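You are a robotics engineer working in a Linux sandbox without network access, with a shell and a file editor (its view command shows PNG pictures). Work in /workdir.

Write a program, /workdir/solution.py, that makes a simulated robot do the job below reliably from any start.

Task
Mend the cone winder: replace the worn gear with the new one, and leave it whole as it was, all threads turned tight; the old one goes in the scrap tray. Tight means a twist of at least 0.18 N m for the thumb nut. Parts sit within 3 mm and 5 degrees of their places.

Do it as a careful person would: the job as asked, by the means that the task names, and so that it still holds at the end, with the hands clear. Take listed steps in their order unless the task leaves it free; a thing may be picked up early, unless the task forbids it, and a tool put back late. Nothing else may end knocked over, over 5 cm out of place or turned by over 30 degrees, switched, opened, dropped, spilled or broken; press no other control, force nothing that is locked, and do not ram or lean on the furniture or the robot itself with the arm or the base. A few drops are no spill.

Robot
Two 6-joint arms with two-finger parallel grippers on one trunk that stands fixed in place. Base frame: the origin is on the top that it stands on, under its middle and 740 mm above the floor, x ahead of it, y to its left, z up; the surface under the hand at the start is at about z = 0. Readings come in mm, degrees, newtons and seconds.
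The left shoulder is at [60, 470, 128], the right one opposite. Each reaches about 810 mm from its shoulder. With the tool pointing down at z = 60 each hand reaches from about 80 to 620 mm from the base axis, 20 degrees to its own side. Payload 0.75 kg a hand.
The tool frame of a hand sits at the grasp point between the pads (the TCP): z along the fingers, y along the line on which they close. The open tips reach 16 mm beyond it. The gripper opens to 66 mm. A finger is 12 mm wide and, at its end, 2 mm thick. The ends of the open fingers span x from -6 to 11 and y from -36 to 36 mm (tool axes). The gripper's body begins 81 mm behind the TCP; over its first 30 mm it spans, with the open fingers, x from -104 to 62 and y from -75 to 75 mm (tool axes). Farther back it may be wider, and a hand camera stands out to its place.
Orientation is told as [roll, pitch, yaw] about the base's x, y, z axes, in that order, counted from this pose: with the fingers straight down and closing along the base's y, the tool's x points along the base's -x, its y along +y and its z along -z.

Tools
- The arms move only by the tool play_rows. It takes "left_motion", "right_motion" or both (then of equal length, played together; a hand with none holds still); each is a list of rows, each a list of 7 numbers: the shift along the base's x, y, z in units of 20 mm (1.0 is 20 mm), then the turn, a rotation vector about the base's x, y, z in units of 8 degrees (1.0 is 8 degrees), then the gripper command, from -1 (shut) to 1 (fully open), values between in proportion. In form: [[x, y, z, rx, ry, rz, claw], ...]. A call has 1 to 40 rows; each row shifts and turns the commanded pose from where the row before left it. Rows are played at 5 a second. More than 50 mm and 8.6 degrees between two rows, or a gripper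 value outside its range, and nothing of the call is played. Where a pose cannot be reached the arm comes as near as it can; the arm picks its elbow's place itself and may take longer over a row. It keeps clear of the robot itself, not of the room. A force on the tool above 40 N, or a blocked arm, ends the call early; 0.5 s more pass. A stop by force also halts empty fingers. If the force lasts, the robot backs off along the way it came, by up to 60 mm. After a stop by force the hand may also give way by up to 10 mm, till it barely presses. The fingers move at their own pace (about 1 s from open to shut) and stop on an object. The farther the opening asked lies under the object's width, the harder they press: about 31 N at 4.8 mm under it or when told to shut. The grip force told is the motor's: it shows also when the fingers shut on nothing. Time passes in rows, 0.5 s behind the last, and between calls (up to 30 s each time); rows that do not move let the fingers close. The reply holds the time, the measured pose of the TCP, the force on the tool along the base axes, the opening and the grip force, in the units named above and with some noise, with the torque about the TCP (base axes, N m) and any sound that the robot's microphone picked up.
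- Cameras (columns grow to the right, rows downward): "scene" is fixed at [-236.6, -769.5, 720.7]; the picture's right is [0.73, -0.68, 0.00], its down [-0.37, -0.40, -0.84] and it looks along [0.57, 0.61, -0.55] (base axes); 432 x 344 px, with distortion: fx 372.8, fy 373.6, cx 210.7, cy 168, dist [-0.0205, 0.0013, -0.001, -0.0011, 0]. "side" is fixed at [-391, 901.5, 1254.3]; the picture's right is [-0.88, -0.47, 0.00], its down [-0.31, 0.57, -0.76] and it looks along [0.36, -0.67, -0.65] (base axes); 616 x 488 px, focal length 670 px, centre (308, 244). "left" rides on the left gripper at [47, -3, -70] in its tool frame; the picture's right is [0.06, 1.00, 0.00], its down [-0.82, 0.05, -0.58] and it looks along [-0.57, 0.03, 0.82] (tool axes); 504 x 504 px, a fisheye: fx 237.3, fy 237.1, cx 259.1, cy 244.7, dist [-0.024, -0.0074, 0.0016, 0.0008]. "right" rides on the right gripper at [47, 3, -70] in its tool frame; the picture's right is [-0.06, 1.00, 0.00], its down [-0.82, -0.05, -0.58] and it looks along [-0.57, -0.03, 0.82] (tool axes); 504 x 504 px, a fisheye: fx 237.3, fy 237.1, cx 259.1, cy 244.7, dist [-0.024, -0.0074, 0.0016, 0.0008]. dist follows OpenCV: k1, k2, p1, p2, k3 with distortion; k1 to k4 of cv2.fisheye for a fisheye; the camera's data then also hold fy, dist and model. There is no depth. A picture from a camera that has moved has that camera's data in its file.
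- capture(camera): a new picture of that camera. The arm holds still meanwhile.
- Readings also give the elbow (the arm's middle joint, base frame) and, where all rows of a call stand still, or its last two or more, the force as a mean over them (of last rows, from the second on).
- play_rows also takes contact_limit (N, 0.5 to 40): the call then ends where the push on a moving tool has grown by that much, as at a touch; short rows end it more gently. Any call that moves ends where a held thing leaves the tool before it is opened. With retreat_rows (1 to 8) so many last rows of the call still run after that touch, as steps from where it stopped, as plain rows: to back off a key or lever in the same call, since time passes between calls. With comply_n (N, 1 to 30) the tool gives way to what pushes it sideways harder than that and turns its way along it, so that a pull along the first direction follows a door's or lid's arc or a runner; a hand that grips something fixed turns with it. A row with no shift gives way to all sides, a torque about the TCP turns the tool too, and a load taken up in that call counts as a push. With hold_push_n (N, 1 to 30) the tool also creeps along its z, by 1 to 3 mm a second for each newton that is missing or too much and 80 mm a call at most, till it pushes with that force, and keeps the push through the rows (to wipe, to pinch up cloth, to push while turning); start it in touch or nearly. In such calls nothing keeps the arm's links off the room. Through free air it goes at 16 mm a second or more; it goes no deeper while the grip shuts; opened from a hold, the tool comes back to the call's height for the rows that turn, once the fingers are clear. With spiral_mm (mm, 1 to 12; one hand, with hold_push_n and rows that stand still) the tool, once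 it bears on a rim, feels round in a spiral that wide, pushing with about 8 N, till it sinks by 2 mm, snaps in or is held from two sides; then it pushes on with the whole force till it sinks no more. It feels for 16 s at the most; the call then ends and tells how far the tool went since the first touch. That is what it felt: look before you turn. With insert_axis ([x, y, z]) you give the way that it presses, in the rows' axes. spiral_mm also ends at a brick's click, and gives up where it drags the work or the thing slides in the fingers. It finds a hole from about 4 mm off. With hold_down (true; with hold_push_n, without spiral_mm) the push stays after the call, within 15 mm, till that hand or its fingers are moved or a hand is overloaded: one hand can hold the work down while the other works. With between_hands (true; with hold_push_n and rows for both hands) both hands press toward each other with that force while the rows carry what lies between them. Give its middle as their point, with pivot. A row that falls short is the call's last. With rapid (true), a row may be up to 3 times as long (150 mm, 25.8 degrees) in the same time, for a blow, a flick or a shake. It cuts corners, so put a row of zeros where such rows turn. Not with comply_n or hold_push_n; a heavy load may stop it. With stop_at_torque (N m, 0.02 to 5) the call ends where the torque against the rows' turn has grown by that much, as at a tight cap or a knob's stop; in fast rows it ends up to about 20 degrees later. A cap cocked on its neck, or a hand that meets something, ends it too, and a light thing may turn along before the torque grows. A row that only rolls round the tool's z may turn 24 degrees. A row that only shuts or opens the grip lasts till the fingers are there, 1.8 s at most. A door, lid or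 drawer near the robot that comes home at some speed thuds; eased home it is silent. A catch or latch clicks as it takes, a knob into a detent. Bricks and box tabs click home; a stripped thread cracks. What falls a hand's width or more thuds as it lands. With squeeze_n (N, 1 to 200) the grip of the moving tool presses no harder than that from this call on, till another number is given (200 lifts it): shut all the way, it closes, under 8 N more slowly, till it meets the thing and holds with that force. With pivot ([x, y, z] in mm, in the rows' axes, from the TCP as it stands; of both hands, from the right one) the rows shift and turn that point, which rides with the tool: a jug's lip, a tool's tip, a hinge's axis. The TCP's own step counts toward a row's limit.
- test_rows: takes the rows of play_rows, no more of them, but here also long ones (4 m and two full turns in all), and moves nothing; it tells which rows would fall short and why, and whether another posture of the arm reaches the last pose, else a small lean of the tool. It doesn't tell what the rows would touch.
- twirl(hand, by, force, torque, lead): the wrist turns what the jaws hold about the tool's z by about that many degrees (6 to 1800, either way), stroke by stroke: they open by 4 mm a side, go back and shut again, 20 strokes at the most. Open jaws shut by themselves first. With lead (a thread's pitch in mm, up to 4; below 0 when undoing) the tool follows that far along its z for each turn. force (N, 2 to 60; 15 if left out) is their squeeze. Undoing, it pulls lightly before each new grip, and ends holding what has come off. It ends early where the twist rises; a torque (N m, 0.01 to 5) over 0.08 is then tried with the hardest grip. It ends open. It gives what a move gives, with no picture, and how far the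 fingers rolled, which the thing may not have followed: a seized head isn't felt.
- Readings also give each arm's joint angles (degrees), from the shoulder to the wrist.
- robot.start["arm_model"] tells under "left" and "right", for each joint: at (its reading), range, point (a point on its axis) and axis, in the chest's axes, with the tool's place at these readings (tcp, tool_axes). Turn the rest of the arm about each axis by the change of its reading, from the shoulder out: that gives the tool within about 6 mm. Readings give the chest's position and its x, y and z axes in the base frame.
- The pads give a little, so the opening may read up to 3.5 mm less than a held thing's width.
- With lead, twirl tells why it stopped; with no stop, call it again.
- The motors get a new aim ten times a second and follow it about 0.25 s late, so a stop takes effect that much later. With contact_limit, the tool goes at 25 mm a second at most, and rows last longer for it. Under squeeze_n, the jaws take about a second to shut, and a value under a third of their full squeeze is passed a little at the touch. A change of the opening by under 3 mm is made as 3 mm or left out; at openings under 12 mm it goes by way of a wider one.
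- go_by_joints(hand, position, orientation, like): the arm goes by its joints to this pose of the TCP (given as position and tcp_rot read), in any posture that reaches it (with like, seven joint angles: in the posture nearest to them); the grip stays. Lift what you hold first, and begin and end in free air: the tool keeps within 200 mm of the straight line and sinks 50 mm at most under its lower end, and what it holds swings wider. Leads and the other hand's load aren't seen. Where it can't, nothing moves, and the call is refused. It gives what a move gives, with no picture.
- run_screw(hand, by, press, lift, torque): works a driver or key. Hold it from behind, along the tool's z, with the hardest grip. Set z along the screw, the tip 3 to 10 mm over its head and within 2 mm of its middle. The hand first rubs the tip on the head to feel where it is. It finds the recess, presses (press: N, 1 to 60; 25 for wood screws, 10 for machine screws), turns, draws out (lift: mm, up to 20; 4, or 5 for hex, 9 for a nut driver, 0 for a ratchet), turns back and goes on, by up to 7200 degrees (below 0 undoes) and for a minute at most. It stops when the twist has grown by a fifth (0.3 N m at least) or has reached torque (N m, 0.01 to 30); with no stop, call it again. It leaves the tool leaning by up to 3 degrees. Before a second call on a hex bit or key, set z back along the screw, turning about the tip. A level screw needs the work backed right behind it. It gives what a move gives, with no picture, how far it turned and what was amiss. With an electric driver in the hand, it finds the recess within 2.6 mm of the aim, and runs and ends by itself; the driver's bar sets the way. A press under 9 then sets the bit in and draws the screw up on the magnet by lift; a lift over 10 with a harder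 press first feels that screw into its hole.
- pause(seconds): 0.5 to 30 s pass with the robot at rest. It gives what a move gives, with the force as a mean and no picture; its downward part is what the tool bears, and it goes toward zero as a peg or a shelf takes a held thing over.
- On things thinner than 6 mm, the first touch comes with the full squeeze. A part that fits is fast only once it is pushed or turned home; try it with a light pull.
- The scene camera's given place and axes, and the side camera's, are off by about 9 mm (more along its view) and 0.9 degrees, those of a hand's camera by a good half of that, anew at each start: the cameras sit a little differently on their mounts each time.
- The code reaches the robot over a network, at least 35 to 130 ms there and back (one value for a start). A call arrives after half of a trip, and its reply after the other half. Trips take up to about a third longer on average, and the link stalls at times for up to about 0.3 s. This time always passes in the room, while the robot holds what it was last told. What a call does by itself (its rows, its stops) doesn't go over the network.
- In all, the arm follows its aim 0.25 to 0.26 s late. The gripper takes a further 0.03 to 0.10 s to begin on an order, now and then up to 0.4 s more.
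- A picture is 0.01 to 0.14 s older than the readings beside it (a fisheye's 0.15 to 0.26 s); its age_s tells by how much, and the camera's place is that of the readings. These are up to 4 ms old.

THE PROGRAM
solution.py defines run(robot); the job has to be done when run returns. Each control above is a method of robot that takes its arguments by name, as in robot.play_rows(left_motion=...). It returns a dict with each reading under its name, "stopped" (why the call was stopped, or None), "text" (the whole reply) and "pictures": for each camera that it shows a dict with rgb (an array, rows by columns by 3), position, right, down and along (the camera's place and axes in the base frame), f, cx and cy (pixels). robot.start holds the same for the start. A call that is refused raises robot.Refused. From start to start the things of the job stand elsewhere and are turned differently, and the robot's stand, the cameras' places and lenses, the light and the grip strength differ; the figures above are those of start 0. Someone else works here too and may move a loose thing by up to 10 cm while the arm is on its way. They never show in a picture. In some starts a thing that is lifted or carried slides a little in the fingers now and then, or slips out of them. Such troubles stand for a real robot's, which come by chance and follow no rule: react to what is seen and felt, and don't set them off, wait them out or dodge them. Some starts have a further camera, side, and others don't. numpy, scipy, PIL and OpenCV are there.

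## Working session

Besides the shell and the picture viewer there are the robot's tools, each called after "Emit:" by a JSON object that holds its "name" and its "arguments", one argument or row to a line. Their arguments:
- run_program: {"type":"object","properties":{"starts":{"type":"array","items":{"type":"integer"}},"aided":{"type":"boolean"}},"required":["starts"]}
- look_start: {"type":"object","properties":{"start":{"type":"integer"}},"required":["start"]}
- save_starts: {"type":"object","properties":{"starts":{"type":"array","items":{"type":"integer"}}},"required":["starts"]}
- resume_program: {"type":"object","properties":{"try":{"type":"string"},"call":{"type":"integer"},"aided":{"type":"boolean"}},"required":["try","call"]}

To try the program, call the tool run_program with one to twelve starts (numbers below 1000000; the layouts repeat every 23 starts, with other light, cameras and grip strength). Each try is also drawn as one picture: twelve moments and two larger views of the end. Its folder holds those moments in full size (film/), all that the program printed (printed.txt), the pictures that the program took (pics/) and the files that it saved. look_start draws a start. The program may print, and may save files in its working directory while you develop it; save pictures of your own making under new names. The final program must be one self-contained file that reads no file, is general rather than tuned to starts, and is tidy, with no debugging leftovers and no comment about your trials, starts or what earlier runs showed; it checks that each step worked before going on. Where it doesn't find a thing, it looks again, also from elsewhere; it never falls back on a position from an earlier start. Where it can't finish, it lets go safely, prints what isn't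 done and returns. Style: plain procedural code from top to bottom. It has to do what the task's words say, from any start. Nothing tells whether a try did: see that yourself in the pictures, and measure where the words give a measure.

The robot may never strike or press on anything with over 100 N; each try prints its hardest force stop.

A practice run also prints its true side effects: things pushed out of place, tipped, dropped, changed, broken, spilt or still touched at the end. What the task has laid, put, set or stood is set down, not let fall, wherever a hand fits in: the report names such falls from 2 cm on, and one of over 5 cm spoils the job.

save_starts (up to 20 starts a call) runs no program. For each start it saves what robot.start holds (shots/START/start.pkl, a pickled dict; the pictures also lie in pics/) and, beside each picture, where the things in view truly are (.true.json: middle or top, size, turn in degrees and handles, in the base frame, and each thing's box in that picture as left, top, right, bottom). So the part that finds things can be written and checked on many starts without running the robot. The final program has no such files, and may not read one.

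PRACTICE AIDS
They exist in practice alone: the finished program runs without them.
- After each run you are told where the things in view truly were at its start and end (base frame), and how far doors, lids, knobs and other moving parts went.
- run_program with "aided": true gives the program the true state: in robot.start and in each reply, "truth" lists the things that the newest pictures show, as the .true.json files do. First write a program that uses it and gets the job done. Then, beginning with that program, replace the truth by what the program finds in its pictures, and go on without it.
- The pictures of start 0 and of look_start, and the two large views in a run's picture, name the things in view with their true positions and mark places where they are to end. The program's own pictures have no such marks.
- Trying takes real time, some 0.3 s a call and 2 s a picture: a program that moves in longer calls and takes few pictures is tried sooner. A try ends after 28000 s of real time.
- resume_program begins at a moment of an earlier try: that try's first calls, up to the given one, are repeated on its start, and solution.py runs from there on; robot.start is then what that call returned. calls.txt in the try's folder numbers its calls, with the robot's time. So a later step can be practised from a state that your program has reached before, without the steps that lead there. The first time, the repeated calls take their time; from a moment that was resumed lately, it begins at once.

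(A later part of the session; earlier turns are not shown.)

```bash
cd /workdir; cat dev/p1_vision.py dev/p2_shapes.py
```

```text
import time
from collections import namedtuple

import cv2
import numpy as np
from scipy.spatial.transform import Rotation

# ---------------------------------------------------------------- poses (4 x 4, mm and degrees)

X, Y, Z = np.eye(3)


def pose(shift=(0, 0, 0), turn=(0, 0, 0)):
    T = np.eye(4)
    T[:3, :3] = Rotation.from_rotvec(np.array(turn, float), degrees=True).as_matrix()
    T[:3, 3] = shift
    return T


def inv(T):
    return np.linalg.inv(T)


def apply(T, points):
    return np.asarray(points, float) @ T[:3, :3].T + T[:3, 3]


def turn_of(T):
    return Rotation.from_matrix(T[:3, :3]).as_rotvec(degrees=True)


def gap(A, B):
    """The shift and the turn, in the common frame's axes, that take pose A to pose B."""
    return np.r_[B[:3, 3] - A[:3, 3], turn_of(B @ inv(A))]


def moved(T, step):
    """Pose T shifted by step[:3] and turned about its own origin by step[3:], in the outer frame's axes."""
    out = pose(turn=step[3:]) @ T if len(step) > 3 else T.copy()
    out[:3, 3] = T[:3, 3] + step[:3]
    return out


def lowest(T, points):
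    return apply(T, points)[:, 2].min()


def raised(T, height):
    return moved(T, height * Z)


def angle_between(a, b):
    return float(np.degrees(np.arctan2(size(np.cross(a, b)), a @ b)))


def wrapped(angle):
    return (angle + 180) % 360 - 180


def size(v):
    return float(np.linalg.norm(v))


def unit(v):
    return v / (np.linalg.norm(v, axis=-1, keepdims=True) + 1e-12)


# ---------------------------------------------------------------- the fisheye cameras


def camera_pose(pic):
    T = np.eye(4)
    u, _, v = np.linalg.svd(np.stack([pic["right"], pic["down"], pic["along"]], 1))
    T[:3, :3], T[:3, 3] = u @ v, pic["position"]
    return T


def lens(pic, angle):
    k, a = pic["dist"], angle * angle
    return 1 + a * (k[0] + a * (k[1] + a * (k[2] + a * k[3])))


def project(pic, points):
    off = np.hypot(points[..., 0], points[..., 1]) + 1e-9
    angle = np.arctan2(off, points[..., 2])
    scale = angle * lens(pic, angle) / off
    return points[..., :2] * scale[..., None] * [pic["f"], pic["fy"]] + [pic["cx"], pic["cy"]]


def rays(pic, pixels):
    flat = (np.asarray(pixels, float) - [pic["cx"], pic["cy"]]) / [pic["f"], pic["fy"]]
    off = np.linalg.norm(flat, axis=-1) + 1e-9
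    angle = off
    for _ in range(5):
        angle = off / lens(pic, angle)
    return np.concatenate([flat * (np.sin(angle) / off)[..., None], np.cos(angle)[..., None]], -1)


def in_view(pic, pixels, margin=8):
    rows, cols = pic["rgb"].shape[:2]
    u, v = pixels[..., 0], pixels[..., 1]
    inside = (u > margin) & (v > margin) & (u < cols - margin) & (v < rows - margin)
    return inside & (np.hypot(u - pic["cx"], v - pic["cy"]) < 252 - margin)


def sample(image, pixels):
    pixels = np.ascontiguousarray(pixels, np.float32)
    return cv2.remap(image, pixels[..., 0], pixels[..., 1], cv2.INTER_CUBIC, borderMode=cv2.BORDER_REPLICATE)


# ---------------------------------------------------------------- shapes: every thing is a list of convex solids

PAINTS = {
    "wood": (205, 170, 115), "mat": (135, 146, 150), "teal": (45, 110, 112), "black": (52, 51, 54),
    "yellow": (180, 145, 60), "steel": (185, 182, 178), "brass": (185, 155, 70), "cream": (228, 218, 190),
    "shade": (85, 90, 90), "red": (190, 58, 55), "white": (240, 240, 236), "finger": (55, 55, 56), "hole": (40, 38, 36),
}
PAINT_NUMBER = {name: number for number, name in enumerate(PAINTS)}


def solid(paint, rings, step=2.5, trust=1.0):
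    """A convex solid through rings of corners (bottom to top, anticlockwise), with points along its edges."""
    V = np.array(rings, float)
    N = np.roll(V, -1, 1)
    side = unit(np.cross(N[1:] - V[:-1], V[1:] - N[:-1]))
    cap = unit(np.cross(V, N).sum(1))
    faces = np.concatenate([np.broadcast_to(-cap[0], V[:1].shape), side, np.broadcast_to(cap[-1], V[:1].shape)])
    start = np.r_[V.reshape(-1, 3), V[:-1].reshape(-1, 3)]
    span = np.r_[(N - V).reshape(-1, 3), (V[1:] - V[:-1]).reshape(-1, 3)]
    one = np.r_[faces[:-1].reshape(-1, 3), side.reshape(-1, 3)]
    other = np.r_[faces[1:].reshape(-1, 3), np.roll(side, 1, 1).reshape(-1, 3)]
    counts = np.maximum(1, np.round(np.linalg.norm(span, axis=1) / step)).astype(int)
    edge = np.repeat(np.arange(len(span)), counts)
    share = (np.arange(len(edge)) - np.repeat(np.cumsum(counts) - counts, counts) + 0.5) / counts[edge]
    corners = V.reshape(-1, 3)
    normals = np.r_[side.reshape(-1, 3), -cap[:1], cap[-1:]]
    middle = (corners.min(0) + corners.max(0)) / 2
    return {
        "paint": PAINT_NUMBER[paint], "trust": trust, "corners": corners, "normals": normals,
        "offsets": (corners @ normals.T).max(0), "middle": middle,
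        "radius": np.linalg.norm(corners - middle, axis=1).max(), "edge": edge, "share": share,
        "points": start[edge] + span[edge] * share[:, None], "along": unit(span)[edge],
        "one": one[edge], "other": other[edge],
    }


def turned(paint, profile, y=0.0, sides=32, **more):
    """A solid of revolution from (radius, height) pairs."""
    a = np.arange(sides) * 2 * np.pi / sides
    return solid(paint, [np.c_[r * np.cos(a), y + r * np.sin(a), np.full(sides, z)] for r, z in profile], **more)


def slab(paint, middle, half, corner, levels, **more):
    """A block with rounded upright edges; levels are (inset, height) pairs."""
    rings = []
    for inset, z in levels:
        ring = []
        for quarter, signs in enumerate([(1, 1), (-1, 1), (-1, -1), (1, -1)]):
            for a in np.linspace(0, np.pi / 2, 6 if corner > 3 else 2) + quarter * np.pi / 2:
                bend = max(corner - inset, 0.05)
                xy = np.array(signs) * (np.array(half) - inset - bend) + bend * np.array([np.cos(a), np.sin(a)])
                ring.append([*(xy + middle), z])
        rings.append(ring)
    return solid(paint, rings, **more)


def cast(scene, directions):
    """For rays from the camera: the distance to the first solid that each meets, its paint and its thing's name.

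    A scene holds, under each thing's name, its solids and its pose in the camera's frame.
    """
    depth = np.full(len(directions), 1e6)
    paint = np.full(len(directions), PAINT_NUMBER["wood"])
    thing = np.full(len(directions), "table", object)
    for name, (solids, T) in scene.items():
        eye, local = inv(T)[:3, 3], directions @ T[:3, :3]
        for s in solids:
            to = s["middle"] - eye
            near = np.flatnonzero((local @ to) ** 2 >= to @ to - s["radius"] ** 2)
            if not len(near):
                continue
            slope = local[near] @ s["normals"].T
            reach = (s["offsets"] - s["normals"] @ eye) / np.where(np.abs(slope) < 1e-9, 1e-9, slope)
            enter = np.where(slope < 0, reach, 0).max(1)
            leave = np.where(slope >= 0, reach, 1e6).min(1)
            hit = (enter < leave) & (enter > 0) & (enter < depth[near])
            depth[near[hit]], paint[near[hit]], thing[near[hit]] = enter[hit], s["paint"], name
    return depth, paint, thing


# ---------------------------------------------------------------- fitting shapes to the edges in a picture


def tones(rgb):
    """Colours as brightness and two hue contrasts, on a scale where shading counts little."""
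    c = np.log(np.maximum(np.asarray(rgb, np.float32), 0) + 12)
    r, g, b = c[..., 0], c[..., 1], c[..., 2]
    return np.stack([0.45 * (r + g + b) / 3, r - g, 0.8 * (g - b)], -1)


PAINT_TONES = tones(list(PAINTS.values()))


def outline(pic, scene, names, clear=2.5):
    """Points on the visible outline of these things, with the change of colour expected across it."""
    rows = [np.zeros((0, 15))]
    for number, name in enumerate(names):
        solids, T = scene[name]
        eye = inv(T)[:3, 3]
        for s in solids:
            sight = eye - s["points"]
            rim = (((sight * s["one"]).sum(1) > 0) != ((sight * s["other"]).sum(1) > 0)) & (s["trust"] > 0)
            rows.append(np.c_[s["points"][rim], apply(T, s["points"][rim]), s["along"][rim] @ T[:3, :3].T,
                              (s["one"] + s["other"])[rim] @ T[:3, :3].T,
                              np.tile([s["paint"], s["trust"], number], (rim.sum(), 1))])
    table = np.concatenate(rows)
    table = table[in_view(pic, project(pic, table[:, 3:6]))]
    seen, owner = table[:, 3:6], table[:, 14].astype(int)
    pixels = project(pic, seen)
    way = unit(project(pic, seen + 0.1 * table[:, 6:9]) - pixels)
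    normal = np.c_[way[:, 1], -way[:, 0]]
    normal *= np.sign(((project(pic, seen + 0.1 * table[:, 9:12]) - pixels) * normal).sum(1))[:, None]
    probes = pixels + np.array([-clear, -0.5, 0.5, clear])[:, None, None] * normal
    depth, paint, thing = [a.reshape(4, -1) for a in cast(scene, rays(pic, probes).reshape(-1, 3))]
    change = PAINT_TONES[paint[2]] - PAINT_TONES[paint[1]]
    good = (thing[1] == np.array(names, object)[owner]) & (paint[1] == table[:, 12])
    good &= (paint[0] == paint[1]) & (paint[2] == paint[3])
    good &= (depth[2] > np.linalg.norm(seen, axis=1) - 3) & (np.linalg.norm(change, axis=1) > 0.07)
    return {"points": table[good, :3], "pixels": pixels[good], "normal": normal[good], "change": change[good],
            "trust": table[good, 13], "owner": owner[good], "scale": pic["f"] / np.linalg.norm(seen[good], axis=1)}


def find_edges(pic, line, reach):
    """How far along its normal each outline point finds the expected edge, and how clear that edge is (0 to 1)."""
    steps = np.arange(-reach - 3, reach + 3.01, 0.5)
    profile = sample(pic["image"], line["pixels"][:, None] + steps[None, :, None] * line["normal"][:, None])
    strength = np.linalg.norm(line["change"], axis=1)
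    tone = tones(profile)
    jump = (tone[:, 7:-3] + tone[:, 8:-2] - tone[:, 3:-7] - tone[:, 2:-8])[:, 1:-1] / 2
    along = (jump * unit(line["change"])[:, None]).sum(2)
    score = (along - 0.4 * np.sqrt(np.maximum((jump ** 2).sum(2) - along ** 2, 0))) / strength[:, None]
    best = (score * np.exp(-0.3 * (steps[6:-6] / reach) ** 2)).argmax(1)
    row = np.arange(len(best))
    clarity = np.clip(score[row, best] / 0.45, 0, 1) * (best > 0) * (best < score.shape[1] - 1)
    window = profile[row[:, None], best[:, None] + np.arange(13)]
    across = window[:, 9:11].mean(1) - window[:, 2:4].mean(1)
    grey = across.mean(1, keepdims=True)
    level = (window * (across - 0.6 * grey)[:, None]).sum(2)
    slope = np.maximum(level[:, 2:] - level[:, :-2], 0)[:, 1:-1]
    weight = np.maximum(slope - 0.5 * slope.max(1, keepdims=True), 0) + 1e-9
    offset = steps[best + 6] + (weight * np.linspace(-2, 2, 9)).sum(1) / weight.sum(1)
    return offset, np.where(clarity > 0.25, clarity, 0)


def fit(pic, scene, names, movers, reaches):
    """Moves things of the scene till the outlines of those named lie on the picture's edges.

    Each mover is (the things that move as one, the frame that they move in, how far they may be off in its axes).
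    Returns the new scene, for each name how many points of its outline fit and their share of all, and the
    covariance of the movers' free steps.
    """
    spread = np.concatenate([mover[2] for mover in movers]).astype(float)
    free, steps = np.flatnonzero(spread), np.zeros(len(spread))

    def scene_at(steps):
        out = dict(scene)
        for (things, frame, _), step in zip(movers, steps.reshape(-1, 6)):
            move = frame @ pose(step[:3], step[3:]) @ inv(frame)
            out.update({name: (out[name][0], move @ out[name][1]) for name in things})
        return out

    def misses(steps):
        now = scene_at(steps)
        T = np.array([now[name][1] for name in names])[line["owner"]]
        seen = np.einsum("nij,nj->ni", T[:, :3, :3], line["points"]) + T[:, :3, 3]
        return ((project(pic, seen) - goal) * line["normal"]).sum(1)

    for reach in reaches:
        line = outline(pic, scene_at(steps), names)
        if len(line["points"]) < 8:
            return scene, {name: (0, 0.0) for name in names}, np.diag(spread[free] ** 2)
        offset, clarity = find_edges(pic, line, reach)
        goal = line["pixels"] + offset[:, None] * line["normal"]
        miss = misses(steps)
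        J = np.transpose([misses(steps + 0.01 * e) - miss for e in np.eye(len(steps))[free]]) / 0.01
        for tolerance in np.maximum(reach * np.array([0.6, 0.4, 0.25, 0.15, 0.15]), 0.5):
            weight = line["trust"] * clarity / (1 + (miss / tolerance) ** 2) ** 1.5 / (4 * tolerance) ** 2
            stiff = 1 / spread[free] ** 2
            doubt = inv(J.T @ (J * weight[:, None]) + np.diag(stiff))
            steps[free] -= doubt @ (J.T @ (weight * miss) + stiff * steps[free])
            miss = misses(steps)
    fitting = (np.abs(miss) < np.maximum(1.0, 0.55 * line["scale"])) & (clarity > 0)
    counts = [fitting[line["owner"] == number] for number in range(len(names))]
    quality = {name: (int(c.sum()), float(c.sum() / max(len(c), 1))) for name, c in zip(names, counts)}
    return scene_at(steps), quality, doubt


# ---------------------------------------------------------------- the winder, its parts and the fingers
# The room's frame has its origin on the table under the winder's middle pin as it stands at first; y runs along the
# row of gears towards the crank, z is up. A part's own frame has its origin on its axis, in its underside.

MAT_Z = 11.0
DRIVE_Y, SPINDLE_Y = 72.0, -50.0


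def shaft_shape(y, gear_radius):
    return [turned("black", [(gear_radius, 32), (gear_radius, 40)], y, trust=0),
            turned("black", [(11, 40), (11, 56)], y),
            turned("black", [(5, 56), (5, 82.5)], y, trust=0),
            turned("steel", [(5.1, 82.5), (3.5, 84)], y, step=1)]


def gear_shape(paint, teeth=0):
    solids = [turned(paint, [(11, 8), (11, 24)]), *[turned("hole", [(4.2, z), (4.2, z + 0.05)], step=1) for z in (-0.05, 24)]]
    if not teeth:
        return solids + [turned(paint, [(32.5, 0), (32.5, 8)], sides=64, trust=0.3)]
    tooth = np.array([(29, -2.2, 0), (34, -0.85, 0), (34, 0.85, 0), (29, 2.2, 0)])
    rings = [apply(pose(turn=(0, 0, angle)), tooth) for angle in np.arange(teeth) * 360 / teeth]
    solids += [solid(paint, [ring, ring + 8 * Z], step=2) for ring in rings]
    return solids + [turned(paint, [(29.5, 0), (29.5, 8)], sides=64, trust=0)]


def tray_shape(half, corner):
    floor = slab("red", (0, 0), (half, half), corner, [(1.5, 0), (0, 4)])
    outer = floor["corners"][24:][[0, 2, 3, 5] + 6 * np.arange(4)[:, None]].reshape(-1, 3)
    inner = outer * (1 - 4 / half, 1 - 4 / half, 1)
    rings = np.stack([outer, np.roll(outer, -1, 0), np.roll(inner, -1, 0), inner], 1)
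    return [floor] + [solid("red", [ring, ring + 18 * Z]) for ring in rings]


SHAPES = {
    "board": [slab("mat", (64.9, -80.0), (139.0, 359.2), 0.1, [(0, 10.6), (0, 10.9)], step=5)],
    "base": [slab("teal", (0, 20), (52, 121.4), 15, [(0, 16.4), (0.7, 27.9), (1.2, 29), (2.3, 29.5)]),
             slab("shade", (0, 20), (51.7, 121.1), 15, [(0, 12), (0, 16.4)], trust=0),
             slab("teal", (0, 127.5), (15.6, 6.6), 2, [(0, 30), (0, 56), (1, 57)]),
             slab("teal", (0, -87.5), (15.6, 6.6), 2, [(0, 30), (0, 56), (1, 57)]),
             turned("steel", [(3.9, 30), (3.9, 77), (3, 78)], trust=0),
             *shaft_shape(DRIVE_Y, 42), *shaft_shape(SPINDLE_Y, 20)],
    "worn gear": gear_shape("yellow"),
    "new gear": gear_shape("white"),
    "bridge": [slab("steel", (0, 20), (15, 116), 0.1, [(0, -0.2), (0, 10)]),
               *[turned("hole", [(r, 10), (r, 10.05)], y, step=1) for r, y in ((5.55, SPINDLE_Y), (4.7, 0), (5.55, DRIVE_Y))]],
    "nut": [turned("brass", [(8.4, 0), (8.4, 5.2)]),
            turned("brass", [(12.9, 5.2), (13.4, 5.7), (13.4, 15.3), (12.4, 16.3)], sides=64),
            *[turned("hole", [(4, z), (4, z + 0.05)], step=1, trust=0.3) for z in (-0.05, 16.3)]],
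    "head": [turned("cream", [(22.5, 0), (23.2, 0.7), (23.2, 3), (22.5, 3.7)]),
             turned("cream", [(18.2, 3.7), (18.19, 15), (12.65, 65.3), (8.4, 70)])],
    "crank": [turned("red", [(12.3, 0), (13, 0.7), (13, 24.7), (12.3, 25.4)]),
              slab("red", (0, 23.3), (7.6, 23.3), 2, [(0, 18.1), (0, 23.7)]),
              turned("black", [(4.3, 24), (7.9, 32), (8.45, 49.7), (4.65, 54)], 38.1)],
    "tray": tray_shape(51.8, 11.5),
}
ROUND = ("worn gear", "new gear", "nut", "head")
TOOTHED = {"worn gear": gear_shape("yellow", 32), "new gear": gear_shape("white", 32)}
SEATS = {
    "worn gear": pose((0, 0, 32)), "new gear": pose((0, 0, 32)), "bridge": pose((0, 0, 57)), "nut": pose((0, 0, 67)),
    "head": pose((0, SPINDLE_Y, 69)), "crank": pose((0, DRIVE_Y, 69)),
}
CORNERS = {name: np.concatenate([s["corners"] for s in solids]) for name, solids in SHAPES.items()}
ENTRIES = {"worn gear": 46, "new gear": 46, "bridge": 21, "nut": 11, "head": 15, "crank": 15}  # the pin's end over each seat
LOOSE = {"nut": 7.0, "head": 5.0, "crank": 3.0}  # how high over its seat a part rests when it is not made fast
ALL_ROUND = range(0, 360, 20)
GEAR_RESTS = [((0, 0, 0), [0]), ((180, 0, 0), [0]), ((144, 0, 0), range(0, 360, 30))]
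RESTS = {  # the tilts at which a part can lie, the upright one first, each with the turns that look different
    "worn gear": GEAR_RESTS, "new gear": GEAR_RESTS, "tray": [((0, 0, 0), range(0, 90, 10))],
    "bridge": [((0, 0, 0), range(0, 360, 6))],
    "nut": [((0, 0, 0), [0]), ((180, 0, 0), [0]), ((90, 0, 0), range(0, 360, 30)), ((48, 0, 0), range(0, 360, 30))],
    "head": [((0, 0, 0), [0]), ((99.7, 0, 0), ALL_ROUND)],
    "crank": [((-29, 0, 0), ALL_ROUND), ((-10.7, 89.4, 0), ALL_ROUND), ((-10.7, -89.4, 0), ALL_ROUND)],
}
SURROUNDINGS = [  # the table, and the room to be left for the leaflet and the other things beyond the board
    slab("wood", (0, 0), (900, 900), 0.1, [(0, -50), (0, 0)], step=1e4),
    solid("white", [[(x, -650, z), (430, -650, z), (430, -195, z), (x, -195, z)] for x, z in ((222, 0), (390, 275))], step=1e4),
    slab("white", (250, 450), (200, 148), 0.1, [(0, 0), (0, 70)], step=1e4),
]


def finger_shape(width):
    """Both fingers and the gripper's body in the tool's frame. Only the tapered ends are exact."""
    solids = []
    for side in (1, -1):
        def ring(z, back, front, inner, outer):
            low, high = sorted([side * (width / 2 + inner), side * (width / 2 + outer)])
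            return [[back, low, z], [front, low, z], [front, high, z], [back, high, z]]

        solids += [
            solid("finger", [ring(-24, -15.4, 16.5, 3.8, 19.2), ring(16, -1.35, 8.55, 0, 1.6)], step=1),
            solid("finger", [ring(-85, -38, 30, 6, 36), ring(-24, -15.4, 16.5, 3.8, 19.2)], step=10, trust=0),
            solid("finger", [ring(-55, 0, 31, 6, 32), ring(-42, 0, 33, 5, 30), ring(-33, 0, 26, 4.5, 26)], step=10, trust=0),
        ]
    body = slab("finger", (-32, 0), (72, 75), 0.1, [(0, -260), (0, -78)], step=1e3, trust=0)
    camera = slab("finger", (50, 0), (20, 25), 0.1, [(0, -95), (0, -55)], step=1e3, trust=0)
    return solids + [body, camera]
```

```bash
cd /workdir; cat dev/p3_arm.py
```

```text
# ---------------------------------------------------------------- the arms

HANDS = ("left", "right")
DOWN = np.diag([-1.0, 1.0, -1.0, 1.0])
JOINTS = [0, 1, 3, 4, 5, 6]
POSTURES = np.array([[-90, -90, 22, -80, 10, -180], [180, 120, 170, 80, 170, 180]])  # the joint angles that are used
ELBOW_UP = np.array([60.0, 25, 70, 0, 85, 60])
STIFFNESS = np.array([2.6, 5.0, 6.0, 0.9, 1.4, 0.4])  # N m for each degree more

session = {}  # the robot, its last reply and what has been learnt so far
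arms = {}
parts = {}  # for each thing whose place is known: what it is on, and its pose on that


class Unfinished(Exception):
    """A step of the job could not be done."""


class Mishap(Unfinished):
    """A step went wrong in a way that another attempt may mend."""


def down(position, yaw=0.0, pitch=0.0):
    """The pose of a hand that points down."""
    return pose(position, (0, 0, yaw)) @ pose(turn=(0, pitch, 0)) @ DOWN


def reading(hand, name):
    return np.array(session["reply"][f"{hand}_{name}"], float)


def read_pose(hand):
    T = pose(reading(hand, "position"))
    T[:3, :3] = Rotation.from_euler("xyz", reading(hand, "tcp_rot"), degrees=True).as_matrix()
    return T @ DOWN


def chain(hand, q):
    """The tool's pose at these joint angles, and how it changes with each."""
    arm, T, axes, points = arms[hand], np.eye(4), [], []
    turns = Rotation.from_rotvec(arm["axes"] * (q - arm["at"])[:, None], degrees=True).as_matrix()
    for axis, point, R in zip(arm["axes"], arm["points"], turns):
        axes.append(T[:3, :3] @ axis)
        points.append(apply(T, point))
        T = T @ np.r_[np.c_[R, point - R @ point], [[0, 0, 0, 1]]]
    T = T @ arm["tool"]
    return T, np.r_[np.radians(np.cross(axes, T[:3, 3] - points)).T, np.transpose(axes)]


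def solve(hand, goal, q, damping=0.02):
    """The joint angles near q that bring the tool to the goal."""
    weights = np.array([1, 1, 1, 3, 3, 3.0])
    for _ in range(12):
        T, J = chain(hand, q)
        J = J * weights[:, None]
        step = np.linalg.solve(J.T @ J + damping * np.eye(6), J.T @ (gap(T, goal) * weights))
        q = q + step / max(1.0, np.abs(step).max() / 15)
        if np.abs(step).max() < 0.003:
            break
    return q


def set_up_arm(hand):
    start = session["reply"]
    model, chest = start["arm_model"][hand], np.array(start["chest position"])
    tool = pose(chest + model["tcp"])
    tool[:3, :3] = Rotation.from_matrix(np.transpose(model["tool_axes"])).as_matrix()
    at, mount = np.array(model["at"])[JOINTS], inv(read_pose(hand)) @ camera_pose(start["pictures"][hand])
    arms[hand] = {
        "range": np.clip(np.array(model["range"])[JOINTS].T + [[3], [-3]], *POSTURES),
        "at": at, "axes": unit(np.array(model["axis"])[JOINTS]), "points": np.array(model["point"])[JOINTS] + chest,
        "tool": tool, "q": at, "aim": at.copy(), "rows": 0, "claw": 1.0, "lessons": np.zeros(6),
        "sag": np.array([0, 0, -0.4, 0, 0, 0.1]), "friction": np.array([0.15, 0.3, 0.42, 0.15, 0.18, 0.2]),
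        "spin": np.sign(np.array(model["axis"][-1]) @ tool[:3, 2]), "mount": mount, "given mount": mount, "finger mount": mount,
    }


def use(tool, **arguments):
    """Calls one of the robot's tools and takes in the readings."""
    session["reply"] = getattr(session["robot"], tool)(**arguments)
    session["snaps"] += "snap" in session["reply"]["text"]
    for hand in HANDS:
        arms[hand]["q"] = solve(hand, read_pose(hand), reading(hand, "joint angles")[JOINTS])
    return session["reply"]


def pose_at(hand, q):
    """Where in the room the hand truly is when its joints read q."""
    return arms[hand]["frame"] @ chain(hand, q + arms[hand]["offsets"])[0]


def hand_pose(hand):
    return pose_at(hand, arms[hand]["q"])


def joints_for(hand, goal, near):
    arm = arms[hand]
    return solve(hand, inv(arm["frame"]) @ goal, near + arm["offsets"]) - arm["offsets"]


def posture(hand, goal):
    """The joint angles for a pose in the room with the elbow up, or None where the arm has none."""
    arm, q = arms[hand], ELBOW_UP.copy()
    for _ in range(2):
        seen = (inv(pose_at(hand, q)) @ goal)[:3, 0]
        q[5] = wrapped(q[5] + arm["spin"] * np.degrees(np.arctan2(seen[1], seen[0])))
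        q = joints_for(hand, goal, q)
    q[5] = wrapped(q[5])
    miss = gap(pose_at(hand, q), goal)
    return q if size(miss) < 0.5 and (q > arm["range"][0]).all() and (q < arm["range"][1]).all() else None


def row_of(hand, step):
    return [*(np.array(step[:3]) / 20), *(np.array(step[3:]) / 8), arms[hand]["claw"]]


def play(hand, rows, **options):
    for first in range(0, len(rows), 40):
        reply = use("play_rows", **{hand + "_motion": [[float(v) for v in row] for row in rows[first:first + 40]]}, **options)
        if reply["stopped"] or "out of reach" in reply["text"]:
            return reply["stopped"] or "out of reach"
    return None


def leads(hand, q):
    """By how many degrees each joint's aim has to lead it: to bear the arm's weight, and to overcome its friction."""
    load = abs(np.degrees(chain(hand, q)[1][2, 1])) * np.eye(6)[1]
    return arms[hand]["sag"] - 0.003 * load, arms[hand]["friction"] + 0.0018 * load


def aim_at(hand, aims, most=8.4, **options):
    """Sends the joints' aims through these angles. Returns why the arm was stopped, if it was."""
    arm, rows = arms[hand], []
    poses = [chain(hand, aim)[0] for aim in [arm["aim"], *aims]]
    for before, after in zip(poses, poses[1:]):
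        step = gap(before, after)
        pieces = int(max(size(step[:3]) / 48, size(step[3:]) / most)) + 1
        rows += [row_of(hand, step / pieces)] * pieces
    stopped = play(hand, rows, **options)
    arm["aim"], arm["rows"] = (arm["q"], np.inf) if stopped else (aims[-1], arm["rows"] + len(rows))
    return stopped


def steer(hand, path, free=True, force=(0, 0, 0), **options):
    """Takes the arm through these joint angles, one set a row, building up this force (N) along the way.

    A joint that is to move is led by its friction, one that is to stand is not. Moves in free air teach the leads.
    """
    arm, aims = arms[hand], []
    first, mark, heading = arm["q"], arm["q"], np.zeros(6)
    torques = np.degrees(chain(hand, first + arm["offsets"])[1][:3]).T @ (np.array(force) @ arm["frame"][:3, :3]) / 1000
    for number, q in enumerate(path):
        going = np.abs(q - mark) > 0.08
        heading, mark = np.where(going, np.sign(q - mark), heading), np.where(going, q, mark)
        sag, friction = leads(hand, q)
        aims.append(q + sag + heading * friction + torques / STIFFNESS * (number + 1) / len(path))
    stopped = aim_at(hand, aims, **options)
    if free and not stopped:
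        telling = heading * (path[-1] - [first, *path][max(len(path) - 3, 0)]) > 0.6
        arm["lessons"] += telling
        lesson = telling * np.clip(path[-1] - arm["q"], -0.7, 0.7) * np.maximum(0.1, 1 / (arm["lessons"] + 3))
        arm["sag"], arm["friction"] = arm["sag"] + lesson, np.maximum(arm["friction"] + 0.3 * heading * lesson, 0.05)
    return stopped


def follow(hand, poses, **options):
    path = [arms[hand]["q"]]
    for goal in poses:
        path.append(joints_for(hand, goal, path[-1]))
        if size(gap(pose_at(hand, path[-1]), goal)) > 2 or abs(path[-1][5]) > 174:
            raise Mishap(f"the way is out of the {hand} arm's reach")
    return steer(hand, path[1:], **options)


def line(hand, start, goal, speed):
    """Poses along the straight way, at most speed mm apart and closer at both ends. The wrist keeps to its range."""
    step, rolls = gap(start, goal), np.zeros(2)
    if size(step[3:]) > 8:
        ends = [posture(hand, T) for T in (start, goal)]
        rolls = arms[hand]["spin"] * np.array([arms[hand]["q"][5] if q is None else q[5] for q in ends])
        start = start @ pose(turn=-rolls[0] * Z)
        step = gap(start, goal @ pose(turn=-rolls[1] * Z))
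    count = max(size(step[:3]) / speed, (size(step[3:]) + abs(rolls[1] - rolls[0])) / 6)
    if count <= 1:
        return [goal]
    share = np.linspace(0, 1, int(np.ceil(1.25 * count)) + 2)[1:]
    share -= 0.25 * np.sin(2 * np.pi * share) / (2 * np.pi)
    return [moved(start, step * s) @ pose(turn=(rolls[0] + s * (rolls[1] - rolls[0])) * Z) for s in share]


def go(hand, *goals, speed=28.0):
    """Moves through free air, by way of each goal in turn."""
    path, start = [], hand_pose(hand)
    for goal in goals:
        path += line(hand, start, goal, speed)
        start = goal
    stopped = follow(hand, path)
    if stopped:
        raise Mishap(f"the {hand} arm was stopped on its way ({stopped})")


def levers(hand, at):
    """Where a point of the tool's frame is, and how each joint shifts it and turns the tool, for each degree."""
    arm = arms[hand]
    T, J = chain(hand, arm["q"] + arm["offsets"])
    R = arm["frame"][:3, :3]
    swings = np.cross(np.radians(J[3:].T), T[:3, :3] @ at).T
    return apply(arm["frame"] @ T, at), np.r_[R @ (J[:3] + swings), R @ J[3:]]


def sink(hand, depth):
    """Lowers the hand by the shoulder alone. Friction locks the other joints, so it does not stray sideways."""
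    arm, step = arms[hand], -depth / levers(hand, np.zeros(3))[1][2, 1]
    sag, friction = leads(hand, arm["q"])
    aims = np.tile(arm["aim"], (int(abs(depth) / 2.5) + 2, 1))
    aims[:, 1] = arm["q"][1] + sag[1] + np.sign(step) * friction[1] + np.linspace(0, step, len(aims) + 1)[1:]
    stopped = aim_at(hand, aims)
    if stopped:
        raise Mishap(f"the {hand} arm was stopped ({stopped})")


def trim(hand, goal, at, short=0.0, across=0.45, along=1.3, about=1.5):
    """Brings a point of the tool's frame to its place at the goal, or so many mm short of it on the shoulder's arc.

    The shoulder sets the height and the wrist the rest. The joints stick and then jump by a mm or more, so a joint
    that is a little off backs away and comes again, till the point is near enough.
    """
    arm, used, back_off = arms[hand], [1, 3, 4, 5], np.array([0, 0.8, 0, 0.8, 0.9, 1.0])
    planned, idle = joints_for(hand, goal, arm["q"]), back_off == 0
    for attempt in range(24):
        point, J = levers(hand, at)
        miss = np.r_[apply(goal, at) - point, gap(hand_pose(hand), goal)[5]]
        step = np.zeros(6)
        step[used] = np.linalg.solve(J[np.ix_([0, 1, 2, 5], used)], miss)
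        step[1] += short / J[2, 1]
        errors = np.linalg.norm(J[:3], axis=0) * np.abs(step) / (1 + 0.04 * attempt)
        astray = size(errors[3:5]) > across
        wanted = np.r_[0, errors[1] > along, 0, astray & (errors[3:5] > 0.6 * across), abs(miss[3]) > about * (1 + 0.04 * attempt)]
        if attempt and not wanted.any():
            log("trim", attempt, errors[[1, 3, 4]], miss)
            return
        target, heading = np.where(idle, planned, arm["q"] + wanted * step), wanted * np.sign(step)
        near = heading * (np.abs(step) < back_off)
        if near[1]:
            heading[1] = near[1] = np.sign(-J[2, 1])
        sag, friction = leads(hand, target)
        before, there = target + sag - near * (back_off + friction), target + sag + heading * friction
        stopped = aim_at(hand, [before, before, there, there] * int(wanted.any()) + [target + sag])
        if stopped:
            raise Mishap(f"the {hand} arm was stopped ({stopped})")
        arm["sag"] += (0.15 * wanted + 0.08 * idle) * np.clip(target - arm["q"], -0.5, 0.5)
    log("trim failed", errors, miss)


def arrive(hand, goal, at, short=0.0, **limits):
    """Comes down on a pose from just above it, finely."""
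    q = joints_for(hand, goal, arms[hand]["q"])
    q[1] += (short + 6) / levers(hand, at)[1][2, 1]
    above = pose_at(hand, q)
    if hand_pose(hand)[2, 3] > above[2, 3] + 14:
        go(hand, raised(above, 9), speed=16)
    for _ in range(3):
        go(hand, above, speed=5)
        miss = gap(hand_pose(hand), above)
        if size(miss[:2]) < 3 and size(miss[3:]) < 1.2:
            break
    trim(hand, goal, at, short, **limits)


def set_opening(hand, width, squeeze=200):
    arms[hand]["claw"] = float(np.clip(width / 33 - 1, -1, 1))
    play(hand, [row_of(hand, np.zeros(6))], squeeze_n=squeeze)
    return float(reading(hand, "width"))


def swing(hand, goal):
    """Goes through free air by the joints. After that the commanded pose is known exactly."""
    arm = arms[hand]
    q = joints_for(hand, goal, arm["q"])
    aim = q + leads(hand, q)[0]
    T = chain(hand, aim)[0]
    orientation = Rotation.from_matrix((T @ DOWN)[:3, :3]).as_euler("xyz", degrees=True)
    use("go_by_joints", hand=hand, position=T[:3, 3].tolist(), orientation=orientation.tolist(),
        like=np.insert(aim, 2, 0).tolist())
    arm["aim"], arm["rows"] = aim, 0


def relax(hand):
    """Lets the arm rest where it is, pushing on nothing."""
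    steer(hand, [arms[hand]["q"]], free=False)


def roll(hand, angle, speed=20.0, **options):
    """Turns the wrist's last joint alone; above 0 is clockwise, seen from behind the hand."""
    arm = arms[hand]
    turns = np.linspace(0, arm["spin"] * angle, int(np.ceil(abs(angle) / speed)) + 1)[1:]
    return aim_at(hand, [arm["aim"] + turn * np.eye(6)[5] for turn in turns], 24, **options)


def twist(hand, angle, centre, **options):
    """Like roll, but about a line through this point of the tool's frame, which the wrist keeps in its place."""
    arm, (point, J), aims = arms[hand], levers(hand, centre), []
    for turn in np.linspace(0, arm["spin"] * angle, int(np.ceil(abs(angle) / 8.25)) + 1)[1:]:
        step = turn * np.eye(6)[5]
        step[3:5] = np.linalg.solve(J[:2, 3:5], (point - apply(pose_at(hand, arm["q"] + step), centre))[:2])
        aims.append(arm["aim"] + step)
    return aim_at(hand, aims, **options)
```

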